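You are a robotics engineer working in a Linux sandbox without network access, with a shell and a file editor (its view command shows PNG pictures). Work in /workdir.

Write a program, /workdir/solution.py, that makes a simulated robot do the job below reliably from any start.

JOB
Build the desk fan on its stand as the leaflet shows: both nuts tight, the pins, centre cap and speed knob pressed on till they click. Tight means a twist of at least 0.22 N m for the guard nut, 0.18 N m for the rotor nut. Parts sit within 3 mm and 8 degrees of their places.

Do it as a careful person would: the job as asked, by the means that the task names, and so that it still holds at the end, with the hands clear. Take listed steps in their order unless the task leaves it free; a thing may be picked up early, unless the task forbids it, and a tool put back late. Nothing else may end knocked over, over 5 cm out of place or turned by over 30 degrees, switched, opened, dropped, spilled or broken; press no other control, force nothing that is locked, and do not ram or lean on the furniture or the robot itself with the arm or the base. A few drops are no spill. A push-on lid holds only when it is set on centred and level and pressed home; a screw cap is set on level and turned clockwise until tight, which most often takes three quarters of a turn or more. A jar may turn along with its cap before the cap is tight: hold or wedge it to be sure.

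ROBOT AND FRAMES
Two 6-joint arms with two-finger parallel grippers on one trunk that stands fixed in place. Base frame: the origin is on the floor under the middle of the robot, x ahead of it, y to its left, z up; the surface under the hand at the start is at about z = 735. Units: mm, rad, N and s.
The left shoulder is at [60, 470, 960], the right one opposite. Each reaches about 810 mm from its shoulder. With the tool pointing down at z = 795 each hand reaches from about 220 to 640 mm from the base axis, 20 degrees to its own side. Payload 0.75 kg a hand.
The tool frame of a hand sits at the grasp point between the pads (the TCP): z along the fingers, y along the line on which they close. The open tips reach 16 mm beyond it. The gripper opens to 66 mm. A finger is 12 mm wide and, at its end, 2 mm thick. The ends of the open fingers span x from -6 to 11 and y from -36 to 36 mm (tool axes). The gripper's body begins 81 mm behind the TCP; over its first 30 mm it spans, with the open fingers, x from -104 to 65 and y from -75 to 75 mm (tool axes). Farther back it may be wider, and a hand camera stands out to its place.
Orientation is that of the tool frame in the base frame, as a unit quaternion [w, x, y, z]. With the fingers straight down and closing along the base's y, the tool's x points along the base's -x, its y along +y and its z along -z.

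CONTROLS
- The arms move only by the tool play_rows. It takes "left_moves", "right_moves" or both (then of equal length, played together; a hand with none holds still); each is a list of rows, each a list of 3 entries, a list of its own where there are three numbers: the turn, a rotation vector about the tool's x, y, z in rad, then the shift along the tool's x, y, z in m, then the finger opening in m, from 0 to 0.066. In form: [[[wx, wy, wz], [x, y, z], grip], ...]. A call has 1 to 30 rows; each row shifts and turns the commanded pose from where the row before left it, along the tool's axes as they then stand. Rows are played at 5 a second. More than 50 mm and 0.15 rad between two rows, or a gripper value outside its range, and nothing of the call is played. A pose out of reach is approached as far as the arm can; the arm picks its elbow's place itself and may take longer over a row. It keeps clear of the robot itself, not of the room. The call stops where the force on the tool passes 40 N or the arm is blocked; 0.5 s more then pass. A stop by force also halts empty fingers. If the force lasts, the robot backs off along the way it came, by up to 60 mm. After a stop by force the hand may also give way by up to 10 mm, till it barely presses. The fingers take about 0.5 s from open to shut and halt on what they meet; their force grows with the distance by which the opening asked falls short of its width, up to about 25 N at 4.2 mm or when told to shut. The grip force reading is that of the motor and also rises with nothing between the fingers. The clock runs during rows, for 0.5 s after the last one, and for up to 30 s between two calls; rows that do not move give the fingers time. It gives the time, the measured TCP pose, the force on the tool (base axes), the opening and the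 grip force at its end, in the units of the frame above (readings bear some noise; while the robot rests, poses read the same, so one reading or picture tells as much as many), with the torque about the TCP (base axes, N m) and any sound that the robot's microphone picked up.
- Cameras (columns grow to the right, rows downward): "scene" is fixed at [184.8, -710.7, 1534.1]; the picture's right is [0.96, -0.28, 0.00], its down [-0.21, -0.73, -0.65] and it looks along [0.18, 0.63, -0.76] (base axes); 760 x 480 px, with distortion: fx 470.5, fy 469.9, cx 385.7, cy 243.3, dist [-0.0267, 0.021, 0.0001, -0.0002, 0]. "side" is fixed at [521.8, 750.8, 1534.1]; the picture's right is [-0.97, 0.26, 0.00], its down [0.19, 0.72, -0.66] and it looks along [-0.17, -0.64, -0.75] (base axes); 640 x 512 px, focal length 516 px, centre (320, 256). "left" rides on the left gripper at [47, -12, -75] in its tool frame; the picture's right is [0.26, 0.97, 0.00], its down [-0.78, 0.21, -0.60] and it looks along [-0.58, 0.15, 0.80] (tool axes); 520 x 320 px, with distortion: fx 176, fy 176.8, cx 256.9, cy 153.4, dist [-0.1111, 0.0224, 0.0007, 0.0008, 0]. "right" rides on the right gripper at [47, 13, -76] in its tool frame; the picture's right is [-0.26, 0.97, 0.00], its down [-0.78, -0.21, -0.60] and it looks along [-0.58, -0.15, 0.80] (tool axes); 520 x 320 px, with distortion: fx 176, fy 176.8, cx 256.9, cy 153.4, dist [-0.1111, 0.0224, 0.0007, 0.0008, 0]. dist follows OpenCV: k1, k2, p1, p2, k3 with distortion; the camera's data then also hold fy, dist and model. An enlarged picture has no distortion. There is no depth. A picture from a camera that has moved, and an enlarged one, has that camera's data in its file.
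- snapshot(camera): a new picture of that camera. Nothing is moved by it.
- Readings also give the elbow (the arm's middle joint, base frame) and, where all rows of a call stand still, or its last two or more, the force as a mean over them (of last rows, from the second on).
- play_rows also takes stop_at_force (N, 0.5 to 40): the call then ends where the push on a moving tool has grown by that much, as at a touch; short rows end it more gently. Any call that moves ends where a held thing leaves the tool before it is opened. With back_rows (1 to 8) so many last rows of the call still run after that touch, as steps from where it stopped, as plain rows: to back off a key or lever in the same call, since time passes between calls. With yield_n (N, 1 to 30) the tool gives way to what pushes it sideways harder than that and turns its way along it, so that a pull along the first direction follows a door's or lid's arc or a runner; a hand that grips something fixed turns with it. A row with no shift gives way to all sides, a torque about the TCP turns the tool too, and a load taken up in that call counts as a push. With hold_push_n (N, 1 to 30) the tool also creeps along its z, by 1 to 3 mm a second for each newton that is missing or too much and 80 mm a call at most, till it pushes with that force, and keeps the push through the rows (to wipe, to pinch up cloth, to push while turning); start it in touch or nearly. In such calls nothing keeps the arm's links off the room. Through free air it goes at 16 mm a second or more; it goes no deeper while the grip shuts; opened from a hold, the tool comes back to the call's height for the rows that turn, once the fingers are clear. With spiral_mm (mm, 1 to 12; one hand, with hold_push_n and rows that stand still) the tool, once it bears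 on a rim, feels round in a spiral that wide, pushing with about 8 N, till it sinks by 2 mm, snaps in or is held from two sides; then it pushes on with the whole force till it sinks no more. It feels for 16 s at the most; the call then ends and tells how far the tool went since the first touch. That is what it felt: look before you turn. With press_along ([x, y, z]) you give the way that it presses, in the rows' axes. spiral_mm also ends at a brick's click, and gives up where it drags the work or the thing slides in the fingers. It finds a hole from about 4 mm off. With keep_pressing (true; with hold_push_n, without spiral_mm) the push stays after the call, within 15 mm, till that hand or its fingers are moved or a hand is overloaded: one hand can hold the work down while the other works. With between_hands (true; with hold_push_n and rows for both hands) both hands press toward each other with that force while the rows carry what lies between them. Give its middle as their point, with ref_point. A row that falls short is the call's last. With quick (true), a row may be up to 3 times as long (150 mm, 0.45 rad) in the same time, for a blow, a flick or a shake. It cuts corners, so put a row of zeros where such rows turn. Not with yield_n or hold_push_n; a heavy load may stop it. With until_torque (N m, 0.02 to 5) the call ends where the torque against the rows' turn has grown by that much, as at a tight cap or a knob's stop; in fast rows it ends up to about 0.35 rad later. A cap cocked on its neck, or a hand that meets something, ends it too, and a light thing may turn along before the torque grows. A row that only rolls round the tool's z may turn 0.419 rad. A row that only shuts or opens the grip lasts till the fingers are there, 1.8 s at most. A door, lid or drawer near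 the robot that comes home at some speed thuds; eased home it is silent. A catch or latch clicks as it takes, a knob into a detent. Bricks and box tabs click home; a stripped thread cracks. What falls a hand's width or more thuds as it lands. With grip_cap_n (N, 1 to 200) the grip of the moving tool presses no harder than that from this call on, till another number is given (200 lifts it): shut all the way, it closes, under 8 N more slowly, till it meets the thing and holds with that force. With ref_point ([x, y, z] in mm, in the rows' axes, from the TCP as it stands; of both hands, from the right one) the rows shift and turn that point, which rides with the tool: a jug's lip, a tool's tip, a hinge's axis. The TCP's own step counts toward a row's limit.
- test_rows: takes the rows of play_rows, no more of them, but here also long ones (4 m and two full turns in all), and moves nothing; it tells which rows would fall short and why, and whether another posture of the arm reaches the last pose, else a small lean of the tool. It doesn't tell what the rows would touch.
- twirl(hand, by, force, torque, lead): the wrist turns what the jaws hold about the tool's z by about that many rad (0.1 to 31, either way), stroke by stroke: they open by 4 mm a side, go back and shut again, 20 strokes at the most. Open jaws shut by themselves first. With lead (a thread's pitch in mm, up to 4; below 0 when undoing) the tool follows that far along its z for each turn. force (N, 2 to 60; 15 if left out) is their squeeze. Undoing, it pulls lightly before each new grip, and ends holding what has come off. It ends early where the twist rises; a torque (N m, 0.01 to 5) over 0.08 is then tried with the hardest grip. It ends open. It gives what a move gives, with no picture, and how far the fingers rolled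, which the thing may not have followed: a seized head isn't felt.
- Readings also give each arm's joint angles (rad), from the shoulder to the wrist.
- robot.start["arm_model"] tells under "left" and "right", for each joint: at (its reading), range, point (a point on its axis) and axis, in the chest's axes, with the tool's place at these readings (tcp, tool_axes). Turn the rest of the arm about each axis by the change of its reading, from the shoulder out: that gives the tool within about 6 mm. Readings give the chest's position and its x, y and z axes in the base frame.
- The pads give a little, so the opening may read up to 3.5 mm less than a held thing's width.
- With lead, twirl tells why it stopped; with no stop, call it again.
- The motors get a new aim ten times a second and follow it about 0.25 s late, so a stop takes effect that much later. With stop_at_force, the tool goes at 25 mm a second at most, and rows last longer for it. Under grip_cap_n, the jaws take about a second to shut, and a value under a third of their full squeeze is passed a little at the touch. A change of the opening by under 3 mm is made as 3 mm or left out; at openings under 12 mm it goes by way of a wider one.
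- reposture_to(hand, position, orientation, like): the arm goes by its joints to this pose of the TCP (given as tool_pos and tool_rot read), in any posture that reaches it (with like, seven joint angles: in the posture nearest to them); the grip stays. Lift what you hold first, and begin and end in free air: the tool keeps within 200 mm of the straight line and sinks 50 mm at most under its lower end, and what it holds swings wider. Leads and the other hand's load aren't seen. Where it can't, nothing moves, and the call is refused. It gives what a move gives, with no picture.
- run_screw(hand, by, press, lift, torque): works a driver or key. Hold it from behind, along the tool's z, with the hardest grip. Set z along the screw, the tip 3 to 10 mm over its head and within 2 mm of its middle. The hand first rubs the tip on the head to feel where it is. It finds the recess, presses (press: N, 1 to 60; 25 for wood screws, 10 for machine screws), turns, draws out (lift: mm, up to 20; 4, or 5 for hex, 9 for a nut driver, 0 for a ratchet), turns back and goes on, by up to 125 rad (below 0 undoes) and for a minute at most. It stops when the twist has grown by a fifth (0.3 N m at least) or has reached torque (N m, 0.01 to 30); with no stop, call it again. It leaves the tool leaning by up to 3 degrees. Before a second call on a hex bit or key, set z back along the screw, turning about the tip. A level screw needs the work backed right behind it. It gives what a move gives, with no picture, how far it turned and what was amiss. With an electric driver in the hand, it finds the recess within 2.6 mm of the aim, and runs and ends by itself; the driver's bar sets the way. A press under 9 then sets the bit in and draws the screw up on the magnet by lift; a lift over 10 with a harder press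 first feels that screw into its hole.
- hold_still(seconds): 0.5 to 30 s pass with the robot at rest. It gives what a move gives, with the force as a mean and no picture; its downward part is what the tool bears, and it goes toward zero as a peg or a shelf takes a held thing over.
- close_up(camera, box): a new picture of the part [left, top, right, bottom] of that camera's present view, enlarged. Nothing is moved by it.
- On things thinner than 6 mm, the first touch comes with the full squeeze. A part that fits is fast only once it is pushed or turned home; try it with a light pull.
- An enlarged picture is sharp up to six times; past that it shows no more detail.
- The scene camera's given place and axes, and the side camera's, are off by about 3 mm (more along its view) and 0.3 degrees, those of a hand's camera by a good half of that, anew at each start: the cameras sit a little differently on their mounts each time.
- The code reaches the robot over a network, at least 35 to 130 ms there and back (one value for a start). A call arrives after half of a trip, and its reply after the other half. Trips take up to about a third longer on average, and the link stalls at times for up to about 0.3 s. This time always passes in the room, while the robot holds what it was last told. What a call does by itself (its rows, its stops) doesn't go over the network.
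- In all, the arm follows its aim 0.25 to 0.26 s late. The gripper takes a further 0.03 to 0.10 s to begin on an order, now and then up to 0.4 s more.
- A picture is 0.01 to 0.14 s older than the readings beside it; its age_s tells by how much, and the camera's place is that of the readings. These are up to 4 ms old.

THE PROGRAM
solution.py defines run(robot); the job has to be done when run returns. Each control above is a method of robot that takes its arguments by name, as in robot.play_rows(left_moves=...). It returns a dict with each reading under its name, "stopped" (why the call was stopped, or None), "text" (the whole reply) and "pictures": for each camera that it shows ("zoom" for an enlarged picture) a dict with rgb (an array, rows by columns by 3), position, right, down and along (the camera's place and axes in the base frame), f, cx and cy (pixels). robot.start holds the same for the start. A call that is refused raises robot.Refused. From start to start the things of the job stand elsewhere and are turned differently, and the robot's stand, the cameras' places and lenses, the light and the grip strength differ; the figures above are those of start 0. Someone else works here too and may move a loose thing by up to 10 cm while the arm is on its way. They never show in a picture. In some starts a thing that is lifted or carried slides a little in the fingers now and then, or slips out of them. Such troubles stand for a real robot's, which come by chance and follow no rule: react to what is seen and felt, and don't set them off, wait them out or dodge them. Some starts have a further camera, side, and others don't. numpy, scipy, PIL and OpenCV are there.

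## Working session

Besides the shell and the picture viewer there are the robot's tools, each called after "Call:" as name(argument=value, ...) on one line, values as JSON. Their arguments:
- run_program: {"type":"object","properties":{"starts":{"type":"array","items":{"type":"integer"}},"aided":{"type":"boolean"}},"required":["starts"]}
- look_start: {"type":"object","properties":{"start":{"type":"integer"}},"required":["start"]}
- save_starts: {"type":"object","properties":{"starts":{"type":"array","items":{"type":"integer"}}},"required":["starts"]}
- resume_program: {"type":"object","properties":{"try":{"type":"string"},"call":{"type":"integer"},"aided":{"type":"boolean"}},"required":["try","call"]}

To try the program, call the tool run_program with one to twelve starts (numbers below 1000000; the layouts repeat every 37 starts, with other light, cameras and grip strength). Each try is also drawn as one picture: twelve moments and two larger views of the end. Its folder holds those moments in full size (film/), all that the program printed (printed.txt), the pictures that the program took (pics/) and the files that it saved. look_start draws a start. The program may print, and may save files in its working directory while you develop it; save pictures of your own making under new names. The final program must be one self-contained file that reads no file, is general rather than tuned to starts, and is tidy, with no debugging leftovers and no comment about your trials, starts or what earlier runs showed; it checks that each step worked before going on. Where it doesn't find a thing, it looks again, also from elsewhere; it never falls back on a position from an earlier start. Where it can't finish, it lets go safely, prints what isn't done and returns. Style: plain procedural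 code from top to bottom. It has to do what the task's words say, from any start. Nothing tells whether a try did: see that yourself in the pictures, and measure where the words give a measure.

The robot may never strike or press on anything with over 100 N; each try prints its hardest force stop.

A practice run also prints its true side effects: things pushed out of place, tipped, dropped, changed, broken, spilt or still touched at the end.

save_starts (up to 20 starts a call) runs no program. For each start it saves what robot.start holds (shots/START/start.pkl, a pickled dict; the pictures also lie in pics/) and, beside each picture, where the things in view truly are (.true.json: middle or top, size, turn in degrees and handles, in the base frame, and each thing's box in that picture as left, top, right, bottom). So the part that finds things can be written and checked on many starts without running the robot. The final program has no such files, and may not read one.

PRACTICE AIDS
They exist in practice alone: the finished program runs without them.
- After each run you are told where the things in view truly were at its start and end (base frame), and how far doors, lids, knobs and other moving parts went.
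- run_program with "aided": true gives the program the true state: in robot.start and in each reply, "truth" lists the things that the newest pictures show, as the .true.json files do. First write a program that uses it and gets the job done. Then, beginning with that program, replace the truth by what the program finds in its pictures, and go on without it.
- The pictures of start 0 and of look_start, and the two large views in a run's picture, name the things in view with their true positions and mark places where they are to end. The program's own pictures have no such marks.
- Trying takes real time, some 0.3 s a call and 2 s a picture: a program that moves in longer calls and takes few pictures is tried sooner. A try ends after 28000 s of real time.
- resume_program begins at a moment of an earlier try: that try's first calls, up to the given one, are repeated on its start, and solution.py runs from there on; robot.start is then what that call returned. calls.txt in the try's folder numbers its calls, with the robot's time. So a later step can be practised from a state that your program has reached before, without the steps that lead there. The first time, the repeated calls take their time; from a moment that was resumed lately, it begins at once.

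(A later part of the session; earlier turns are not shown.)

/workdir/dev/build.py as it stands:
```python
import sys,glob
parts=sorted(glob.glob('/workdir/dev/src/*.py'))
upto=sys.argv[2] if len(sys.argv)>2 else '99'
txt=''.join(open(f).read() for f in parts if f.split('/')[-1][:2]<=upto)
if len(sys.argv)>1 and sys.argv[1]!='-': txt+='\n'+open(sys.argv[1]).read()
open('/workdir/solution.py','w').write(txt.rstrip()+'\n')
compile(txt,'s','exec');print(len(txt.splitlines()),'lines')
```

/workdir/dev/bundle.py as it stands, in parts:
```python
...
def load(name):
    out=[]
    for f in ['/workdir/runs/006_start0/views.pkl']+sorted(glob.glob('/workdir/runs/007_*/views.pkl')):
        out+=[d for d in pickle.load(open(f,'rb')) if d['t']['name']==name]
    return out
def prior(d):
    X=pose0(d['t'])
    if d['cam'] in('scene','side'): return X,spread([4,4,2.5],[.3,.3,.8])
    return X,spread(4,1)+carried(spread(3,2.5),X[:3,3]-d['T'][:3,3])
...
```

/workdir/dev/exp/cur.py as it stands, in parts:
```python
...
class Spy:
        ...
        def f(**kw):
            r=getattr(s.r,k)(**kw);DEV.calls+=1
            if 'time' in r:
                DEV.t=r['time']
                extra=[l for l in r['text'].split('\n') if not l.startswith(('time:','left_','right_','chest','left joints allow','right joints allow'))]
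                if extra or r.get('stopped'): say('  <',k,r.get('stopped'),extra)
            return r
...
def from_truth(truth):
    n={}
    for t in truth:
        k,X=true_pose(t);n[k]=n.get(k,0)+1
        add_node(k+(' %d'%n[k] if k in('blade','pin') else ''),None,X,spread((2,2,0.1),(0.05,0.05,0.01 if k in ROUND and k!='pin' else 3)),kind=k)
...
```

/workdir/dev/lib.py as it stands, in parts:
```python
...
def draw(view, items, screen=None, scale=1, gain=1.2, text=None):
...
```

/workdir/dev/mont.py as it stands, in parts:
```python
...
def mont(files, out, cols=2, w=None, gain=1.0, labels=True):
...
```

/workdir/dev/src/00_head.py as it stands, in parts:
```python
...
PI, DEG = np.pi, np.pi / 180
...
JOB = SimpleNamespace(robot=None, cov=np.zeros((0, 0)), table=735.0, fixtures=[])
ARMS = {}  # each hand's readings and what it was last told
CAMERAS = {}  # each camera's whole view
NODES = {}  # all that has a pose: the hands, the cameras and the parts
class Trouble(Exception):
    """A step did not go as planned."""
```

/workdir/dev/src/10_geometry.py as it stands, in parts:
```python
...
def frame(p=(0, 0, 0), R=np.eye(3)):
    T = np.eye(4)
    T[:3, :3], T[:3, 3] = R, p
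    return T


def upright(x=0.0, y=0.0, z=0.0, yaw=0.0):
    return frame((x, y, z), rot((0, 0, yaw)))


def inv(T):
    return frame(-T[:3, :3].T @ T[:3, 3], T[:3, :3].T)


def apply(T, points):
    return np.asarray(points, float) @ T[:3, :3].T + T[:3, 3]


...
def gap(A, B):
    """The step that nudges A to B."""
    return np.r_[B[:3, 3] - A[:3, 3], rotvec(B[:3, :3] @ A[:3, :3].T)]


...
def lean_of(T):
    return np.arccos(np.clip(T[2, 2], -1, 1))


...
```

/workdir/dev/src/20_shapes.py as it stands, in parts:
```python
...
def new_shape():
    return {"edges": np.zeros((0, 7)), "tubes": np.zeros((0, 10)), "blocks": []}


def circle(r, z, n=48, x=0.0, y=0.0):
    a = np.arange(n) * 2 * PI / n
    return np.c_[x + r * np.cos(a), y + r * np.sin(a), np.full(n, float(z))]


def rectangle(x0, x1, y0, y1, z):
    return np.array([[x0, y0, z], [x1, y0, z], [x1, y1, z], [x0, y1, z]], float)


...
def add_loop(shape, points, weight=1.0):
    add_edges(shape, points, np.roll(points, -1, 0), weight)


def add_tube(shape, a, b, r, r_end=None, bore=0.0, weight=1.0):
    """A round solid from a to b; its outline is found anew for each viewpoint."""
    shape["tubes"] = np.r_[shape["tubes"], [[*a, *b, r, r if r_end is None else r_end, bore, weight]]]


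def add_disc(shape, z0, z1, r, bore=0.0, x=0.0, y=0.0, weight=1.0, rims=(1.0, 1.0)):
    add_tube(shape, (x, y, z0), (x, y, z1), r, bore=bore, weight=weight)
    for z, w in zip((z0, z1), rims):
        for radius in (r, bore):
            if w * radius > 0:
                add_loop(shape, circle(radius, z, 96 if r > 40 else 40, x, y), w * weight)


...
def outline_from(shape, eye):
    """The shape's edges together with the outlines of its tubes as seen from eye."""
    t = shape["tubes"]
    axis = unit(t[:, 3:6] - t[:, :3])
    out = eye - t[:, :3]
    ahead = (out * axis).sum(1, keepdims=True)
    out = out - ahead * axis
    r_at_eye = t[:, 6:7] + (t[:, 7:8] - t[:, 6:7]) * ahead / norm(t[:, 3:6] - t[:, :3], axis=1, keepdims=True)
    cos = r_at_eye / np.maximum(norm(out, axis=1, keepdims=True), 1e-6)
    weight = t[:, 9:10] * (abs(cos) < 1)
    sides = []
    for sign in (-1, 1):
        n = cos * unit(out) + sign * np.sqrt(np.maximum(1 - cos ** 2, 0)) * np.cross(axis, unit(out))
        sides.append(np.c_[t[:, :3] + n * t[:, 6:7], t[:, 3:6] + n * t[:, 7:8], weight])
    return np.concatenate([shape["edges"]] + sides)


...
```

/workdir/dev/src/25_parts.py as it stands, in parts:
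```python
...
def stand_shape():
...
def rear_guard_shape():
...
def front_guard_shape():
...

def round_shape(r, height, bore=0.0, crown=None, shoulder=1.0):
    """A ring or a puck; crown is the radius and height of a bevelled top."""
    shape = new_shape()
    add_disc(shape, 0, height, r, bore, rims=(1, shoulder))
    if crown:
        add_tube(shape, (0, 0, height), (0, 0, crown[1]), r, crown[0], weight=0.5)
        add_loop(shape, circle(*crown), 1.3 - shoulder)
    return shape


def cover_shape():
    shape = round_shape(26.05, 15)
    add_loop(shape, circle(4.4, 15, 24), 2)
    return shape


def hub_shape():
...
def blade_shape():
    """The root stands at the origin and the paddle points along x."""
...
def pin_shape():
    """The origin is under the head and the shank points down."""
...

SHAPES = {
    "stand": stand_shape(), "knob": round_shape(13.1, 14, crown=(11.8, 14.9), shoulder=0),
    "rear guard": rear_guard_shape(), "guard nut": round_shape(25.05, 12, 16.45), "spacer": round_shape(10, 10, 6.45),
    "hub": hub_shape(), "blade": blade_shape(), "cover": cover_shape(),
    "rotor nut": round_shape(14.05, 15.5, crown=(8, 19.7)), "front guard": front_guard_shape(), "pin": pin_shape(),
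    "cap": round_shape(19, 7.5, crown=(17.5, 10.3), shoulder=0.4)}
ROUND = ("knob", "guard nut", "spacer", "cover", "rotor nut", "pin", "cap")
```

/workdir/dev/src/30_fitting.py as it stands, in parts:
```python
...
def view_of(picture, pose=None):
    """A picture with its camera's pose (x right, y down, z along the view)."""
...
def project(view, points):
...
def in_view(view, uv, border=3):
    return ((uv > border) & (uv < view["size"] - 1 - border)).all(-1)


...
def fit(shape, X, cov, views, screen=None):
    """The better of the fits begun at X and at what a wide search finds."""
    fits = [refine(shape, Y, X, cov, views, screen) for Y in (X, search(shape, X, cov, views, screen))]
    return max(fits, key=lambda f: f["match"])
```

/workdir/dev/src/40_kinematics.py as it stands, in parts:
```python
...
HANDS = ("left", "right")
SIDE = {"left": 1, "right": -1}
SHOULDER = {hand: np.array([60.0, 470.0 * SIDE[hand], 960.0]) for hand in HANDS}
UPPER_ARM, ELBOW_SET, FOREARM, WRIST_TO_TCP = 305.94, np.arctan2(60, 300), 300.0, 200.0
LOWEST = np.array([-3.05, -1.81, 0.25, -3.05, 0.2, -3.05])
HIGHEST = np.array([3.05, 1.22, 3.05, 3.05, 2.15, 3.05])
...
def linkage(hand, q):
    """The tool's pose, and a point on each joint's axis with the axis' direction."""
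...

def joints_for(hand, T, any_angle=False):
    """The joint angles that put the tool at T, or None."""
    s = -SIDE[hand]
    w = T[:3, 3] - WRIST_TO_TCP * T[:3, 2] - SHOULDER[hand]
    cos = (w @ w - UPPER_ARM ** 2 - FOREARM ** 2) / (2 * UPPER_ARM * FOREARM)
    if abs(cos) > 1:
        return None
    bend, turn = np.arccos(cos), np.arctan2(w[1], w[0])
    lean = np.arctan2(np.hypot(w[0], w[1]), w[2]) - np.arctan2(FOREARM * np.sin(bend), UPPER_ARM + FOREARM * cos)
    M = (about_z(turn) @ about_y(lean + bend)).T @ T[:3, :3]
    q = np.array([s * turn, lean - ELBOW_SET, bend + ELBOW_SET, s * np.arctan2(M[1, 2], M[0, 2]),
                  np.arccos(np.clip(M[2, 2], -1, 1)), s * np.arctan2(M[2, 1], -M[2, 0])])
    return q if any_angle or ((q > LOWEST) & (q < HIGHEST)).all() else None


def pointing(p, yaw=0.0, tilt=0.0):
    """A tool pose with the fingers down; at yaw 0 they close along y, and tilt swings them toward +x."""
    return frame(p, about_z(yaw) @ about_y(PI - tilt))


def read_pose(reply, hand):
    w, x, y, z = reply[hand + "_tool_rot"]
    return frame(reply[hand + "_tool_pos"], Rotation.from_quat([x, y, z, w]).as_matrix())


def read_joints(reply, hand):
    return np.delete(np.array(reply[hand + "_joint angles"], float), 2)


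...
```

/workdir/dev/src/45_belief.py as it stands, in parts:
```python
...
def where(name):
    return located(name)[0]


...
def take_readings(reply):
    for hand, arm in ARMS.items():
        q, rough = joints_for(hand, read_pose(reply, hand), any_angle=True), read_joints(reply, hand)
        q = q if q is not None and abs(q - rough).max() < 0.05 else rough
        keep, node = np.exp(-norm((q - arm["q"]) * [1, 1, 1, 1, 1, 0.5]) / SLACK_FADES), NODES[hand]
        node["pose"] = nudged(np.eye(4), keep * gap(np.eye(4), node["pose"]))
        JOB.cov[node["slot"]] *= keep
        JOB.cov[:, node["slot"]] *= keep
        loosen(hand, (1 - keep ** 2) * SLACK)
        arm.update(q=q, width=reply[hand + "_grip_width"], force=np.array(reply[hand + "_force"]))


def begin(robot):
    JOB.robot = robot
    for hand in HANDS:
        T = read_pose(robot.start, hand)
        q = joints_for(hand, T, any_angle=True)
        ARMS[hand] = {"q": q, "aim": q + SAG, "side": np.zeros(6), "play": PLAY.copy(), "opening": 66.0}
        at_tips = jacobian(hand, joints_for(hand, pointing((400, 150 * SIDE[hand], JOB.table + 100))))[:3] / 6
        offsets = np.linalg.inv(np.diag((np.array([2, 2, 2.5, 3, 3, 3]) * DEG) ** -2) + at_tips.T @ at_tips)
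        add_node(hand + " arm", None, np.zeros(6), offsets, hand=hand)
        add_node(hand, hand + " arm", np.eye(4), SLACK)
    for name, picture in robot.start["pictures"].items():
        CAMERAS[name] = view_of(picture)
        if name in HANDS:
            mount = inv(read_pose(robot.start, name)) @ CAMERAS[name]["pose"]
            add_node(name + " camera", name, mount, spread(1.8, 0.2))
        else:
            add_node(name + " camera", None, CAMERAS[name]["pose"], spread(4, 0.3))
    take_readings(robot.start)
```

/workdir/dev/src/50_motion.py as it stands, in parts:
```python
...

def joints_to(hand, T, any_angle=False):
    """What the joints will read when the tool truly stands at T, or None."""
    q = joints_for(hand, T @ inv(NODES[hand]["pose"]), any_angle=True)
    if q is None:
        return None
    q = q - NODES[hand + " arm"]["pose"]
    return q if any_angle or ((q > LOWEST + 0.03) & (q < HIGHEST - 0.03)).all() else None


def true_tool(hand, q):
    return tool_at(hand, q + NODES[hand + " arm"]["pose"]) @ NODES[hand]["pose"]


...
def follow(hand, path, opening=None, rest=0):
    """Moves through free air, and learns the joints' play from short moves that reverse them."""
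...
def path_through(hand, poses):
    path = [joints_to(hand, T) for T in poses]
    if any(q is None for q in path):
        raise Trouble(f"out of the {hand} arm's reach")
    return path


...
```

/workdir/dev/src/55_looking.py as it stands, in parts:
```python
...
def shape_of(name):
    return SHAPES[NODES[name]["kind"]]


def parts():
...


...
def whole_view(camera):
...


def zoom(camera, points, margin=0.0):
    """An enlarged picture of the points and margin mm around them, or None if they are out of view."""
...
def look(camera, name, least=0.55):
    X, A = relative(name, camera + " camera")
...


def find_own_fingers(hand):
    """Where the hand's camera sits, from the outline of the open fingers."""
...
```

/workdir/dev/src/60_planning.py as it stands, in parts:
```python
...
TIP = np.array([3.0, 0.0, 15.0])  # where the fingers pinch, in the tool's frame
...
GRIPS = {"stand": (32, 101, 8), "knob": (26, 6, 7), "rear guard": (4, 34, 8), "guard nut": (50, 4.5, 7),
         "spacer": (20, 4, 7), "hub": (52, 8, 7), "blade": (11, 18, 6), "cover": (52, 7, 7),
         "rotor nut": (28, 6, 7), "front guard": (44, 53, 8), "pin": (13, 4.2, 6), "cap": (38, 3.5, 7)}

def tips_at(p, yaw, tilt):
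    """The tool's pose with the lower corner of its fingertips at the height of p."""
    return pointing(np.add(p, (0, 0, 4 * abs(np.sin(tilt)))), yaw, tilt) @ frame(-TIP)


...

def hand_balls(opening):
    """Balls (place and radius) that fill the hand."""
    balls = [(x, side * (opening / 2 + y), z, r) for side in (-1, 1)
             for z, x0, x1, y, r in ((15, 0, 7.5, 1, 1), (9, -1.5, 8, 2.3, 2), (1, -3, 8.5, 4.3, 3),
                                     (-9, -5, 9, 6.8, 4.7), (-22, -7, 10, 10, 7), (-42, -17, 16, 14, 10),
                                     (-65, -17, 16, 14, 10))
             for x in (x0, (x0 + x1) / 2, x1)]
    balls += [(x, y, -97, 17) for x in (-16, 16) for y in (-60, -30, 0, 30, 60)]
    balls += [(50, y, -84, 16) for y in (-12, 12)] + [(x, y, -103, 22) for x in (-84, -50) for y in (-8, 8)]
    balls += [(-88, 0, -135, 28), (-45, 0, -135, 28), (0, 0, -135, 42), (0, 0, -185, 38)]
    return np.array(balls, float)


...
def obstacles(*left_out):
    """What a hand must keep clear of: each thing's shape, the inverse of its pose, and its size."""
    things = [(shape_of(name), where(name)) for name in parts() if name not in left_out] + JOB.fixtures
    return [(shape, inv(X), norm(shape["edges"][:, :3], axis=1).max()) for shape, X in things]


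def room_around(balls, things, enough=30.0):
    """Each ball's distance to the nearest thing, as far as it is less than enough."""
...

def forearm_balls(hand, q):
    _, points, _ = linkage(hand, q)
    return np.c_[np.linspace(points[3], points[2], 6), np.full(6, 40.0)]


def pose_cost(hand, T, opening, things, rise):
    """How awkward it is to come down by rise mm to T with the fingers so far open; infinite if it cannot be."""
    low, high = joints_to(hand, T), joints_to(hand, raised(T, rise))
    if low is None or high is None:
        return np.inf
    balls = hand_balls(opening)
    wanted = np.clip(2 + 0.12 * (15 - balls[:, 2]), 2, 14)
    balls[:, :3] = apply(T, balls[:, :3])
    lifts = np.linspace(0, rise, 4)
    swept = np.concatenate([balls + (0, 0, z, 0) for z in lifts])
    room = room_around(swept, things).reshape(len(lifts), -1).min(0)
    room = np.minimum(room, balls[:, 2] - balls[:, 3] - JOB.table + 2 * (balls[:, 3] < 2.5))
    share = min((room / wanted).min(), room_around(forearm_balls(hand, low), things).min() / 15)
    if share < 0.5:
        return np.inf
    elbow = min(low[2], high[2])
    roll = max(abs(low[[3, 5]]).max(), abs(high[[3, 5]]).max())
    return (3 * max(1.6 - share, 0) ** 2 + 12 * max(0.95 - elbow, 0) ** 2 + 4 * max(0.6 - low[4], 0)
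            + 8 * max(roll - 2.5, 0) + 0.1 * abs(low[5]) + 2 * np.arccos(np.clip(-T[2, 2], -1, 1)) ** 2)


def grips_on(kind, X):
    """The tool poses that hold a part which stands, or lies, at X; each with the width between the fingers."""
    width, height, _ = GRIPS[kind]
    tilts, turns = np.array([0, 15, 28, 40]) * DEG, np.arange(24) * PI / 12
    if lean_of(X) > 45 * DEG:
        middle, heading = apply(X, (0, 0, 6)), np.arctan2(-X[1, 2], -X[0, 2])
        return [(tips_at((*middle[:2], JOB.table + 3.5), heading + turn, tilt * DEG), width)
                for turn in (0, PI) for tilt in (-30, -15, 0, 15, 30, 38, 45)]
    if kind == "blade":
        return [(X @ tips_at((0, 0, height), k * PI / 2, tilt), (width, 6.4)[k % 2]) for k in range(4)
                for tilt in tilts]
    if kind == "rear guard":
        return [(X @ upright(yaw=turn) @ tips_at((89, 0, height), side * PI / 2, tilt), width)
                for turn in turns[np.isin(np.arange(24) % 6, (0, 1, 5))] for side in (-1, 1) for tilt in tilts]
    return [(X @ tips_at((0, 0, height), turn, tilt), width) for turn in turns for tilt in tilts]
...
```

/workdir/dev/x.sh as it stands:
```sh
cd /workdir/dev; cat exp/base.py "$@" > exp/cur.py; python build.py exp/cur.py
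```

```bash
cd /workdir/dev/src; python - <<'E'
import re
def sub(f,a,b,n=1):
    s=open(f).read(); assert a in s,(f,a); open(f,'w').write(s.replace(a,b) if n==0 else s.replace(a,b,n))
# silhouettes of rounded bodies
sub('20_shapes.py','''    """The shape's edges together with the outlines of its tubes as seen from eye."""''','''    """The shape's edges together with the outlines of its tubes and of its rounded body as seen from eye."""''')
sub('20_shapes.py','''    return np.concatenate([shape["edges"]] + sides)''','''    if "body" in shape:
        sight = shape["body"] - eye
        flat = sight @ np.linalg.svd(sight, full_matrices=False)[2].T
        rim = shape["body"][ConvexHull(flat[:, 1:] / flat[:, :1]).vertices]
        sides.append(np.c_[rim, np.roll(rim, -1, 0), np.ones(len(rim))])
    return np.concatenate([shape["edges"]] + sides)''')
s=open('25_parts.py').read()
a=s.index('def round_shape');b=s.index('def cover_shape')
s=s[:a]+'''def round_shape(r, height, bore=0.0, shoulder=1.0):
    shape = new_shape()
    add_disc(shape, 0, height, r, bore, rims=(1, shoulder))
    return shape


def turned_shape(*profile):
    """A convex body of revolution from rings (radius, height, weight); a ring of weight 0 shows only in the outline."""
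    shape = new_shape()
    shape["body"] = np.concatenate([circle(r, z) for r, z, _ in profile])
    for r, z, weight in profile:
        add_loop(shape, circle(r, z), weight)
    for (r0, z0, _), (r1, z1, _) in zip(profile, profile[1:]):
        add_tube(shape, (0, 0, z0), (0, 0, z1), r0, r1, weight=0)
    return shape


'''+s[b:]
a=s.index('SHAPES = {');b=s.index('ROUND =')
s=s[:a]+'''SHAPES = {
    "stand": stand_shape(), "knob": turned_shape((13.1, 0, 0), (13.1, 13, 0), (12.6, 14.4, 0), (11.2, 15, 0)),
    "rear guard": rear_guard_shape(), "guard nut": round_shape(25.05, 12, 16.45), "spacer": round_shape(10, 10, 6.45),
    "hub": hub_shape(), "blade": blade_shape(), "cover": cover_shape(),
    "rotor nut": turned_shape((14.05, 0, 0), (14.05, 15.5, 0.3), (8, 19.7, 0), (2, 21, 0)),
    "front guard": front_guard_shape(), "pin": pin_shape(),
    "cap": turned_shape((19, 0, 0), (19, 7.5, 0), (17.5, 10.3, 0.5))}
'''+s[b:]
open('25_parts.py','w').write(s)
s=open('40_kinematics.py').read()
a=s.index('def joints_for');b=s.index('def pointing')
s=s[:a]+'''def joints_for(hand, T):
    """The joint angles that put the tool at T, or at each of many poses; NaN where the arm is too short."""
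    s = -SIDE[hand]
    x, y, z = np.moveaxis(T[..., :3, 3] - WRIST_TO_TCP * T[..., :3, 2] - SHOULDER[hand], -1, 0)
    cos = (x * x + y * y + z * z - UPPER_ARM ** 2 - FOREARM ** 2) / (2 * UPPER_ARM * FOREARM)
    bend, turn = np.arccos(np.where(abs(cos) <= 1, cos, np.nan)), np.arctan2(y, x)
    lean = np.arctan2(np.hypot(x, y), z) - np.arctan2(FOREARM * np.sin(bend), UPPER_ARM + FOREARM * cos)
    pitch = lean + bend
    along = np.stack([np.sin(pitch) * np.cos(turn), np.sin(pitch) * np.sin(turn), np.cos(pitch)], -1)
    across = np.stack([-np.sin(turn), np.cos(turn), 0 * turn], -1)
    M = np.stack([np.cross(across, along), across, along], -2) @ T[..., :3, :3]
    return np.stack([s * turn, lean - ELBOW_SET, bend + ELBOW_SET, s * np.arctan2(M[..., 1, 2], M[..., 0, 2]),
                     np.arccos(np.clip(M[..., 2, 2], -1, 1)), s * np.arctan2(M[..., 2, 1], -M[..., 2, 0])], -1)


'''+s[b:]
open('40_kinematics.py','w').write(s)
sub('45_belief.py','''joints_for(hand, read_pose(reply, hand), any_angle=True), read_joints(reply, hand)
        q = q if q is not None and abs(q - rough).max() < 0.05 else rough''','''joints_for(hand, read_pose(reply, hand)), read_joints(reply, hand)
        q = q if abs(q - rough).max() < 0.05 else rough''')
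sub('45_belief.py','joints_for(hand, T, any_angle=True)','joints_for(hand, T)')
s=open('50_motion.py').read()
a=s.index('def joints_to');b=s.index('def true_tool')
s=s[:a]+'''def joints_to(hand, T):
    """What the joints will read when the tool truly stands at T; NaN where it cannot."""
    q = joints_for(hand, T @ inv(NODES[hand]["pose"])) - NODES[hand + " arm"]["pose"]
    return np.where(((q > LOWEST + 0.03) & (q < HIGHEST - 0.03)).all(-1, keepdims=True), q, np.nan)


'''+s[b:]
s=s.replace('''    path = [joints_to(hand, T) for T in poses]
    if any(q is None for q in path):
        raise Trouble(f"out of the {hand} arm's reach")
    return path''','''    path = joints_to(hand, np.array(poses))
    if np.isnan(path).any():
        raise Trouble(f"out of the {hand} arm's reach")
    return list(path)''')
open('50_motion.py','w').write(s)
E
cat > /tmp/k2.py <<'E'
import sys; sys.path.insert(0,'/workdir/dev')
from bundle import *
from scipy.optimize import minimize
def score(shape,D,V,show=False):
    out=[];ims=[]
    for d,v in zip(D,V):
        X,cov=prior(d); f=fit(shape,X,cov,[v]); out.append(f['match'])
        if show: ims.append(draw(v,[(shape,f['pose'])],gain=1.8,text='%.2f'%f['match'],scale=520/v['size'][0])[:321])
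    return np.array(out),ims
ims=[]
for n,k in (('speed knob','knob'),('rotor nut','rotor nut'),('centre cap','cap')):
    D=load(n);V=[view_of(d['pic']) for d in D]
    m,im=score(SHAPES[k],D,V,True);print(k,m);ims+=im[:4]
mont(ims,'/workdir/view/a.png',4,440)
E
cd ..; python /tmp/k2.py
```

```text
knob [0.84 0.88 0.83 0.9  0.85]
rotor nut [0.83 0.89 0.85 0.79 0.82 0.91 0.69 0.82 0.97 0.78 0.95 1.   0.98]
cap [0.77 1.   0.8  0.94 0.99]
```

View /workdir/view/a.png

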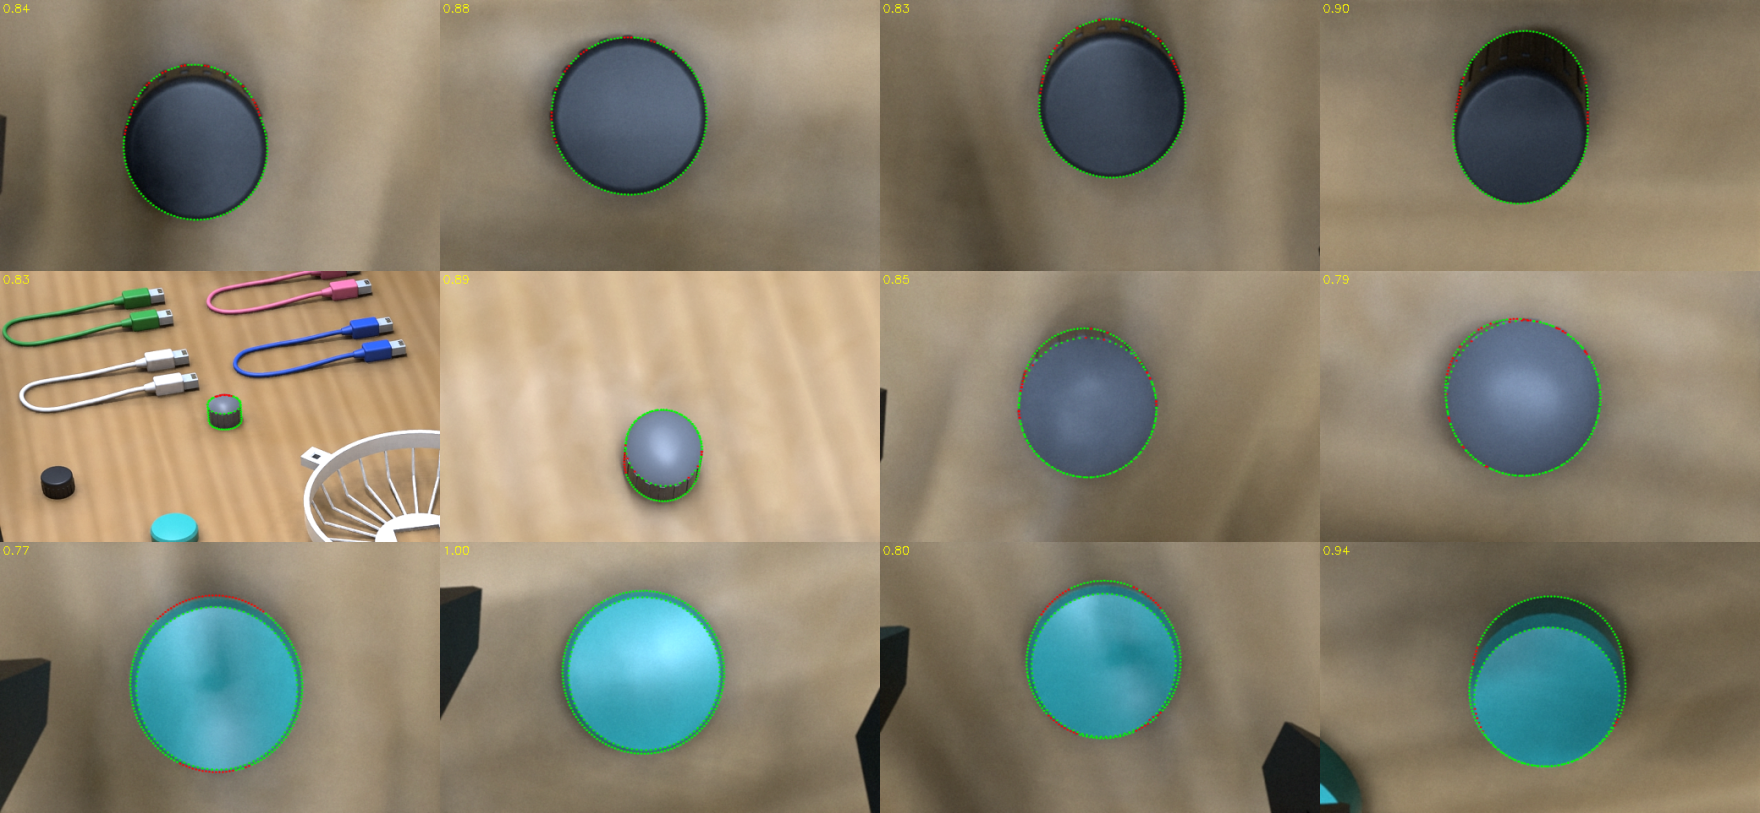

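```bash
cd /workdir/dev/src; python - <<'E'
s=open('60_planning.py').read()
a=s.index('def tips_at');b=s.index('def hand_balls')
s=s[:a]+'''RELAY = 1.5  # what it costs to put a part down on its way and take it anew


def tips_at(p, yaw, tilt):
    """The tool's pose with the lower corner of its fingertips at the height of p."""
    return pointing(np.add(p, (0, 0, 4 * abs(np.sin(tilt)))), yaw, tilt) @ frame(-TIP)


def raised(T, mm):
    return frame((0, 0, mm)) @ T


def robot_body():
    shape = new_shape()
    for x, y, z in SHOULDER.values():
        add_disc(shape, JOB.table, JOB.table + 190, 104, x=x, y=y)
        add_disc(shape, JOB.table + 190, z + 50, 64, x=x, y=y)
    return shape


'''+s[b:]
a=s.index('def forearm_balls')
s=s[:a]+'''def forearm_balls(hand, q):
    _, points, _ = linkage(hand, q)
    return np.c_[np.linspace(points[3], points[2], 6), np.full(6, 40.0)]


def arm_cost(hand, T, rise):
    """How awkward it is for the arm to come down by rise mm to each tool pose; infinite where it cannot."""
    low, high = joints_to(hand, T), joints_to(hand, raised(T, rise))
    elbow = np.minimum(low[..., 2], high[..., 2])
    roll = np.maximum(abs(low), abs(high))[..., [3, 5]].max(-1)
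    cost = (12 * np.maximum(0.95 - elbow, 0) ** 2 + 4 * np.maximum(0.6 - low[..., 4], 0) + 8 * np.maximum(roll - 2.5, 0)
            + 0.1 * abs(low[..., 5]) + 2 * np.arccos(np.clip(-T[..., 2, 2], -1, 1)) ** 2)
    return np.where(np.isnan(cost), np.inf, cost)


def crowding(hand, T, opening, things, rise):
    """How tight it is for the hand to come down by rise mm to T with its fingers so far open."""
    balls = hand_balls(opening)
    wanted = np.clip(2 + 0.12 * (15 - balls[:, 2]), 2, 14)
    balls[:, :3] = apply(T, balls[:, :3])
    swept = [balls + (0, 0, z, 0) for z in np.linspace(0, rise, 4)]
    room = room_around(np.concatenate(swept + [forearm_balls(hand, joints_to(hand, T))]), things)
    beside = room[:4 * len(balls)].reshape(4, -1).min(0)
    beside = np.minimum(beside, balls[:, 2] - balls[:, 3] - JOB.table + 2 * (balls[:, 3] < 2.5))
    share = min((beside / wanted).min(), room[4 * len(balls):].min() / 15)
    return np.inf if share < 0.5 else 3 * max(1.6 - share, 0) ** 2


def grips_on(kind, X):
    """The tool poses, in the part's frame, that hold it as it stands or lies at X, and the widths that they meet."""
    width, height, _ = GRIPS[kind]
    tilts, turns = np.array([0, 15, 28, 40]) * DEG, np.arange(24) * PI / 12
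    if lean_of(X) > 45 * DEG:
        middle, heading = apply(X, (0, 0, 6)), np.arctan2(-X[1, 2], -X[0, 2])
        grips = [(inv(X) @ tips_at((*middle[:2], JOB.table + 3.5), heading + turn, tilt * DEG), width)
                 for turn in (0, PI) for tilt in (-30, -15, 0, 15, 30, 38, 45)]
    elif kind == "blade":
        grips = [(tips_at((0, 0, height), k * PI / 2, tilt), (width, 6.4)[k % 2]) for k in range(4) for tilt in tilts]
    elif kind == "rear guard":
        grips = [(upright(yaw=turn) @ tips_at((89, 0, height), side * PI / 2, tilt), width)
                 for turn in turns[np.isin(np.arange(24) % 6, (0, 1, 5))] for side in (-1, 1) for tilt in tilts]
    else:
        grips = [(tips_at((0, 0, height), turn, tilt), width) for turn in turns for tilt in tilts]
    return np.array([T for T, _ in grips]), np.array([w for _, w in grips], float)


def holding_costs(poses, grips, openings, things, rise, head_start=0.0, span=np.inf):
    """The cost of each hand, pose of the part and grip. Only those are worked out that, with their head start,
    come within span of the best; the others count as infinite."""
    tools, known = poses[:, None] @ grips, {}
    cost = np.array([arm_cost(hand, tools, rise) for hand in HANDS])
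    total, best, out = cost + head_start, np.inf, np.full(cost.shape, np.inf)
    for h, p, g in zip(*np.unravel_index(np.argsort(total, None), total.shape)):
        if total[h, p, g] >= best + span:
            break
        key = (h, openings[g], *np.round(tools[p, g, :3].ravel(), 1))
        if key not in known:
            known[key] = crowding(HANDS[h], tools[p, g], openings[g], things, rise)
        out[h, p, g] = cost[h, p, g] + known[key]
        best = min(best, total[h, p, g] + known[key])
    return out


def plan(name, goals, rise, spots=None, straight=False, aside=False):
    """The easiest way to take the part to one of the goals, or to one of the spots on the table if it is easier to
    go on from there (with aside, in any case). With straight, only a grip along its axis will do at the goal."""
    kind, X = NODES[name]["kind"], where(name)
    grips, widths = grips_on(kind, X)
    wide, others = np.minimum(widths + 2 * GRIPS[kind][2], 66), obstacles(name)
    taking = holding_costs(X[None], grips, wide, others + [(shape_of(name), inv(X), 250.0)], 35)
    barred = np.where(straight & (grips[:, 2, 2] > -0.999), np.inf, 0)
    putting = holding_costs(goals, grips, widths + 8, others, rise, barred) + barred

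    def best_of(total, poses, **more):
        h, p, g = np.unravel_index(total.argmin(), total.shape)
        return dict(cost=total.min(), hand=HANDS[h], goal=poses[p], index=p, grip=grips[g], width=widths[g], **more)

    best = best_of(taking + putting + (np.inf if aside else 0), goals, final=True)
    onward = putting.min(1, keepdims=True)
    if spots is None or best["cost"] < taking.min() + onward.min() + RELAY:
        return best
    places, detour = spots(name)
    reach = np.array([arm_cost(hand, places[:, None] @ grips, 35) for hand in HANDS])
    least = (taking + reach).min((0, 2)) + (reach + onward).min((0, 2)) + detour + RELAY
    for k in np.argsort(least)[:60]:
        if least[k] >= best["cost"]:
            break
        first, second = (holding_costs(places[k:k + 1], grips, wide, others, 35, leg, 0) + leg
                         for leg in (taking, onward))
        relay = best_of(first + second.min() + detour[k] + RELAY, places[k:k + 1], final=False)
        best = min(best, relay, key=lambda p: p["cost"])
    return best


def held_by(hand):
    return next((name for name in parts() if NODES[name]["parent"] == hand), None)


def way_is_clear(hand, path, opening, things):
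    balls, load = hand_balls(opening), held_by(hand)
    if load:
        points = apply(NODES[load]["pose"], skin_of(shape_of(load)))
        balls = np.r_[balls, np.c_[points, np.zeros(len(points))]]
    for a, b in zip(path, path[1:]):
        swept = []
        for q in np.linspace(a, b, 2 + int(norm(b - a) / 0.04)):
            swept += [np.c_[apply(true_tool(hand, q), balls[:, :3]), balls[:, 3]], forearm_balls(hand, q)]
        swept = np.concatenate(swept)
        if min(room_around(swept, things).min(), (swept[:, 2] - swept[:, 3]).min() - JOB.table) < 14:
            return False
    return True


def skin_of(shape):
    """Some points spread over the shape."""
    edges = shape["edges"]
    total = np.cumsum(norm(edges[:, :3] - edges[:, 3:6], axis=1) + 1e-6)
    marks = np.linspace(0, total[-1], 120, endpoint=False)
    index = np.searchsorted(total, marks)
    share = ((total[index] - marks) / np.diff(total, prepend=0)[index])[:, None]
    return edges[index, :3] * share + edges[index, 3:6] * (1 - share)


def column(hand, T, rise):
    """Joint readings from T straight up by rise, or as far as the arm reaches."""
    path = joints_to(hand, np.array([raised(T, z) for z in np.linspace(0, rise, 1 + int(np.ceil(rise / 25)))]))
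    return list(itertools.takewhile(lambda q: not np.isnan(q).any(), path))


def travel(hand, T, opening=None):
    """Goes up, across and down to T, as low as is clear."""
    start, things = where(hand), obstacles(held_by(hand))
    widest = max(ARMS[hand]["opening"], opening or 0)
    home = joints_to(hand, pointing((350, 290 * SIDE[hand], JOB.table + 330), -0.55 * SIDE[hand], 20 * DEG))
    for via in ([], [home]):
        for level in np.arange(min(start[2, 3], T[2, 3]), JOB.table + 380, 20):
            rising = [ARMS[hand]["q"]] + column(hand, start, max(level - start[2, 3], 0))[1:]
            sinking = column(hand, T, max(level - T[2, 3], 0))[::-1]
            if sinking and way_is_clear(hand, rising[-1:] + via + sinking[:1], widest, things):
                return follow(hand, rising[1:] + via + sinking, opening, rest=1)
    raise Trouble(f"no clear way for the {hand} arm")


def park(hand):
    """Folds the arm over the robot's own stand, out of the cameras' way."""
    T = pointing((85, 225 * SIDE[hand], JOB.table + 260), -1.47 * SIDE[hand])
    if norm(gap(where(hand), T)[:3]) > 40:
        travel(hand, T)


def other(hand):
    return HANDS[1 - HANDS.index(hand)]


'''
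s=s.replace('''    things = [(shape_of(name), where(name)) for name in parts() if name not in left_out] + JOB.fixtures
''','''    things = [(shape_of(name), where(name)) for name in parts() if name not in left_out]
    things += JOB.fixtures + [(robot_body(), np.eye(4))]
''')
open('60_planning.py','w').write(s)
E
sed -n 1,12p 60_planning.py; grep -n "other" 45_belief.py 55_looking.py | head -20
```

```text
# ---------------------------------------------------------------- planning grips and ways

TIP = np.array([3.0, 0.0, 15.0])  # where the fingers pinch, in the tool's frame
# kind: the width between the fingers, the height of the fingertips on the part, and the gap at each open finger
GRIPS = {"stand": (32, 101, 8), "knob": (26, 6, 7), "rear guard": (4, 34, 8), "guard nut": (50, 4.5, 7),
         "spacer": (20, 4, 7), "hub": (52, 8, 7), "blade": (11, 18, 6), "cover": (52, 7, 7),
         "rotor nut": (28, 6, 7), "front guard": (44, 53, 8), "pin": (13, 4.2, 6), "cap": (38, 3.5, 7)}


RELAY = 1.5  # what it costs to put a part down on its way and take it anew


45_belief.py:42:def relative(name, other):
45_belief.py:43:    """A node's pose in the room, and how the state nudges it against the other node."""
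45_belief.py:44:    (X, A), (Y, B) = located(name), located(other)
45_belief.py:59:def pin_down(name, other, pose, cov):
45_belief.py:60:    """Takes in that a node stands at pose in the other's frame, within cov in that frame's axes."""
45_belief.py:61:    (X, A), Y = relative(name, other), where(other)
55_looking.py:36:    """The arm's links and the gripper's body, as far as they hide things from another camera."""
55_looking.py:52:    for other in parts():
55_looking.py:53:        X = where(other)
55_looking.py:55:        sizes = sum(norm(shape_of(n)["edges"][:, :3], axis=1).max() for n in (name, other))
55_looking.py:56:        if other != name and norm(target + share * (eye - target) - X[:3, 3]) < sizes:
55_looking.py:57:            placed.append((shape_of(other), X))
```

```bash
cd /workdir/dev; sed -i 's/^def other(hand)/def other_hand(hand)/' src/60_planning.py; python - <<'E'
s=open('/workdir/dev/src/60_planning.py').read()
s=s.replace('(38, 3.5, 7)}\n\n\nRELAY','(38, 3.5, 7)}\nRELAY')
open('/workdir/dev/src/60_planning.py','w').write(s)
E
cat > exp/e8.py <<'E'
CELLS=[(x,x+320,y,y+250) for x in (170,490) for y in range(-560,690,250)]
def keep(v):
    v={k:v[k] for k in ('rgb','pose','f','dist','centre','size','camera')};v['rgb']=cv2.imencode('.png',v['rgb'])[1];return v
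def tiles(camera):
    out=[];w=whole_view(camera)
    for c in CELLS:
        r=rectangle(*c,735)
        if camera in HANDS and (norm(r.mean(0)-w['pose'][:3,3])>520 or not in_view(w,project(w,r.mean(0)))): continue
        v=zoom(camera,np.r_[r,r+(0,0,30)])
        if v is not None: out.append(keep(v))
    return out
def main(robot):
    begin(robot);from_truth(robot.start['truth'])
    for k in HANDS: find_own_fingers(k)
    for k in HANDS: park(k)
    D={}
    for c in ('scene','side'):
        if c in CAMERAS:
            D[c]=tiles(c);p=robot.snapshot(camera=c)['pictures'][c];D[c+' whole']=keep(dict(view_of(p),camera=c));look(c,'stand');D[c+' pose']=where(c+' camera')
    for h in HANDS:
        s=SIDE[h];guard=min(('rear guard','front guard'),key=lambda n:norm(where(n)[:3,3]-SHOULDER[h]))
        for i,(R,az,turn) in enumerate(((400,-0.95,0.2),(380,-0.45,-0.3),(250,-0.15,0.0))):
            p=SHOULDER[h]*[1,1,0]+(R*np.cos(az*s),R*np.sin(az*s),735+240)
            travel(h,pointing(p,(az+turn)*s))
            look(h,'stand');look(h,guard)
            D[h+str(i)]=tiles(h)
        park(h)
    pickle.dump(D,open('survey.pkl','wb'))
E
./x.sh exp/e8.py
```

```text
1227 lines
```

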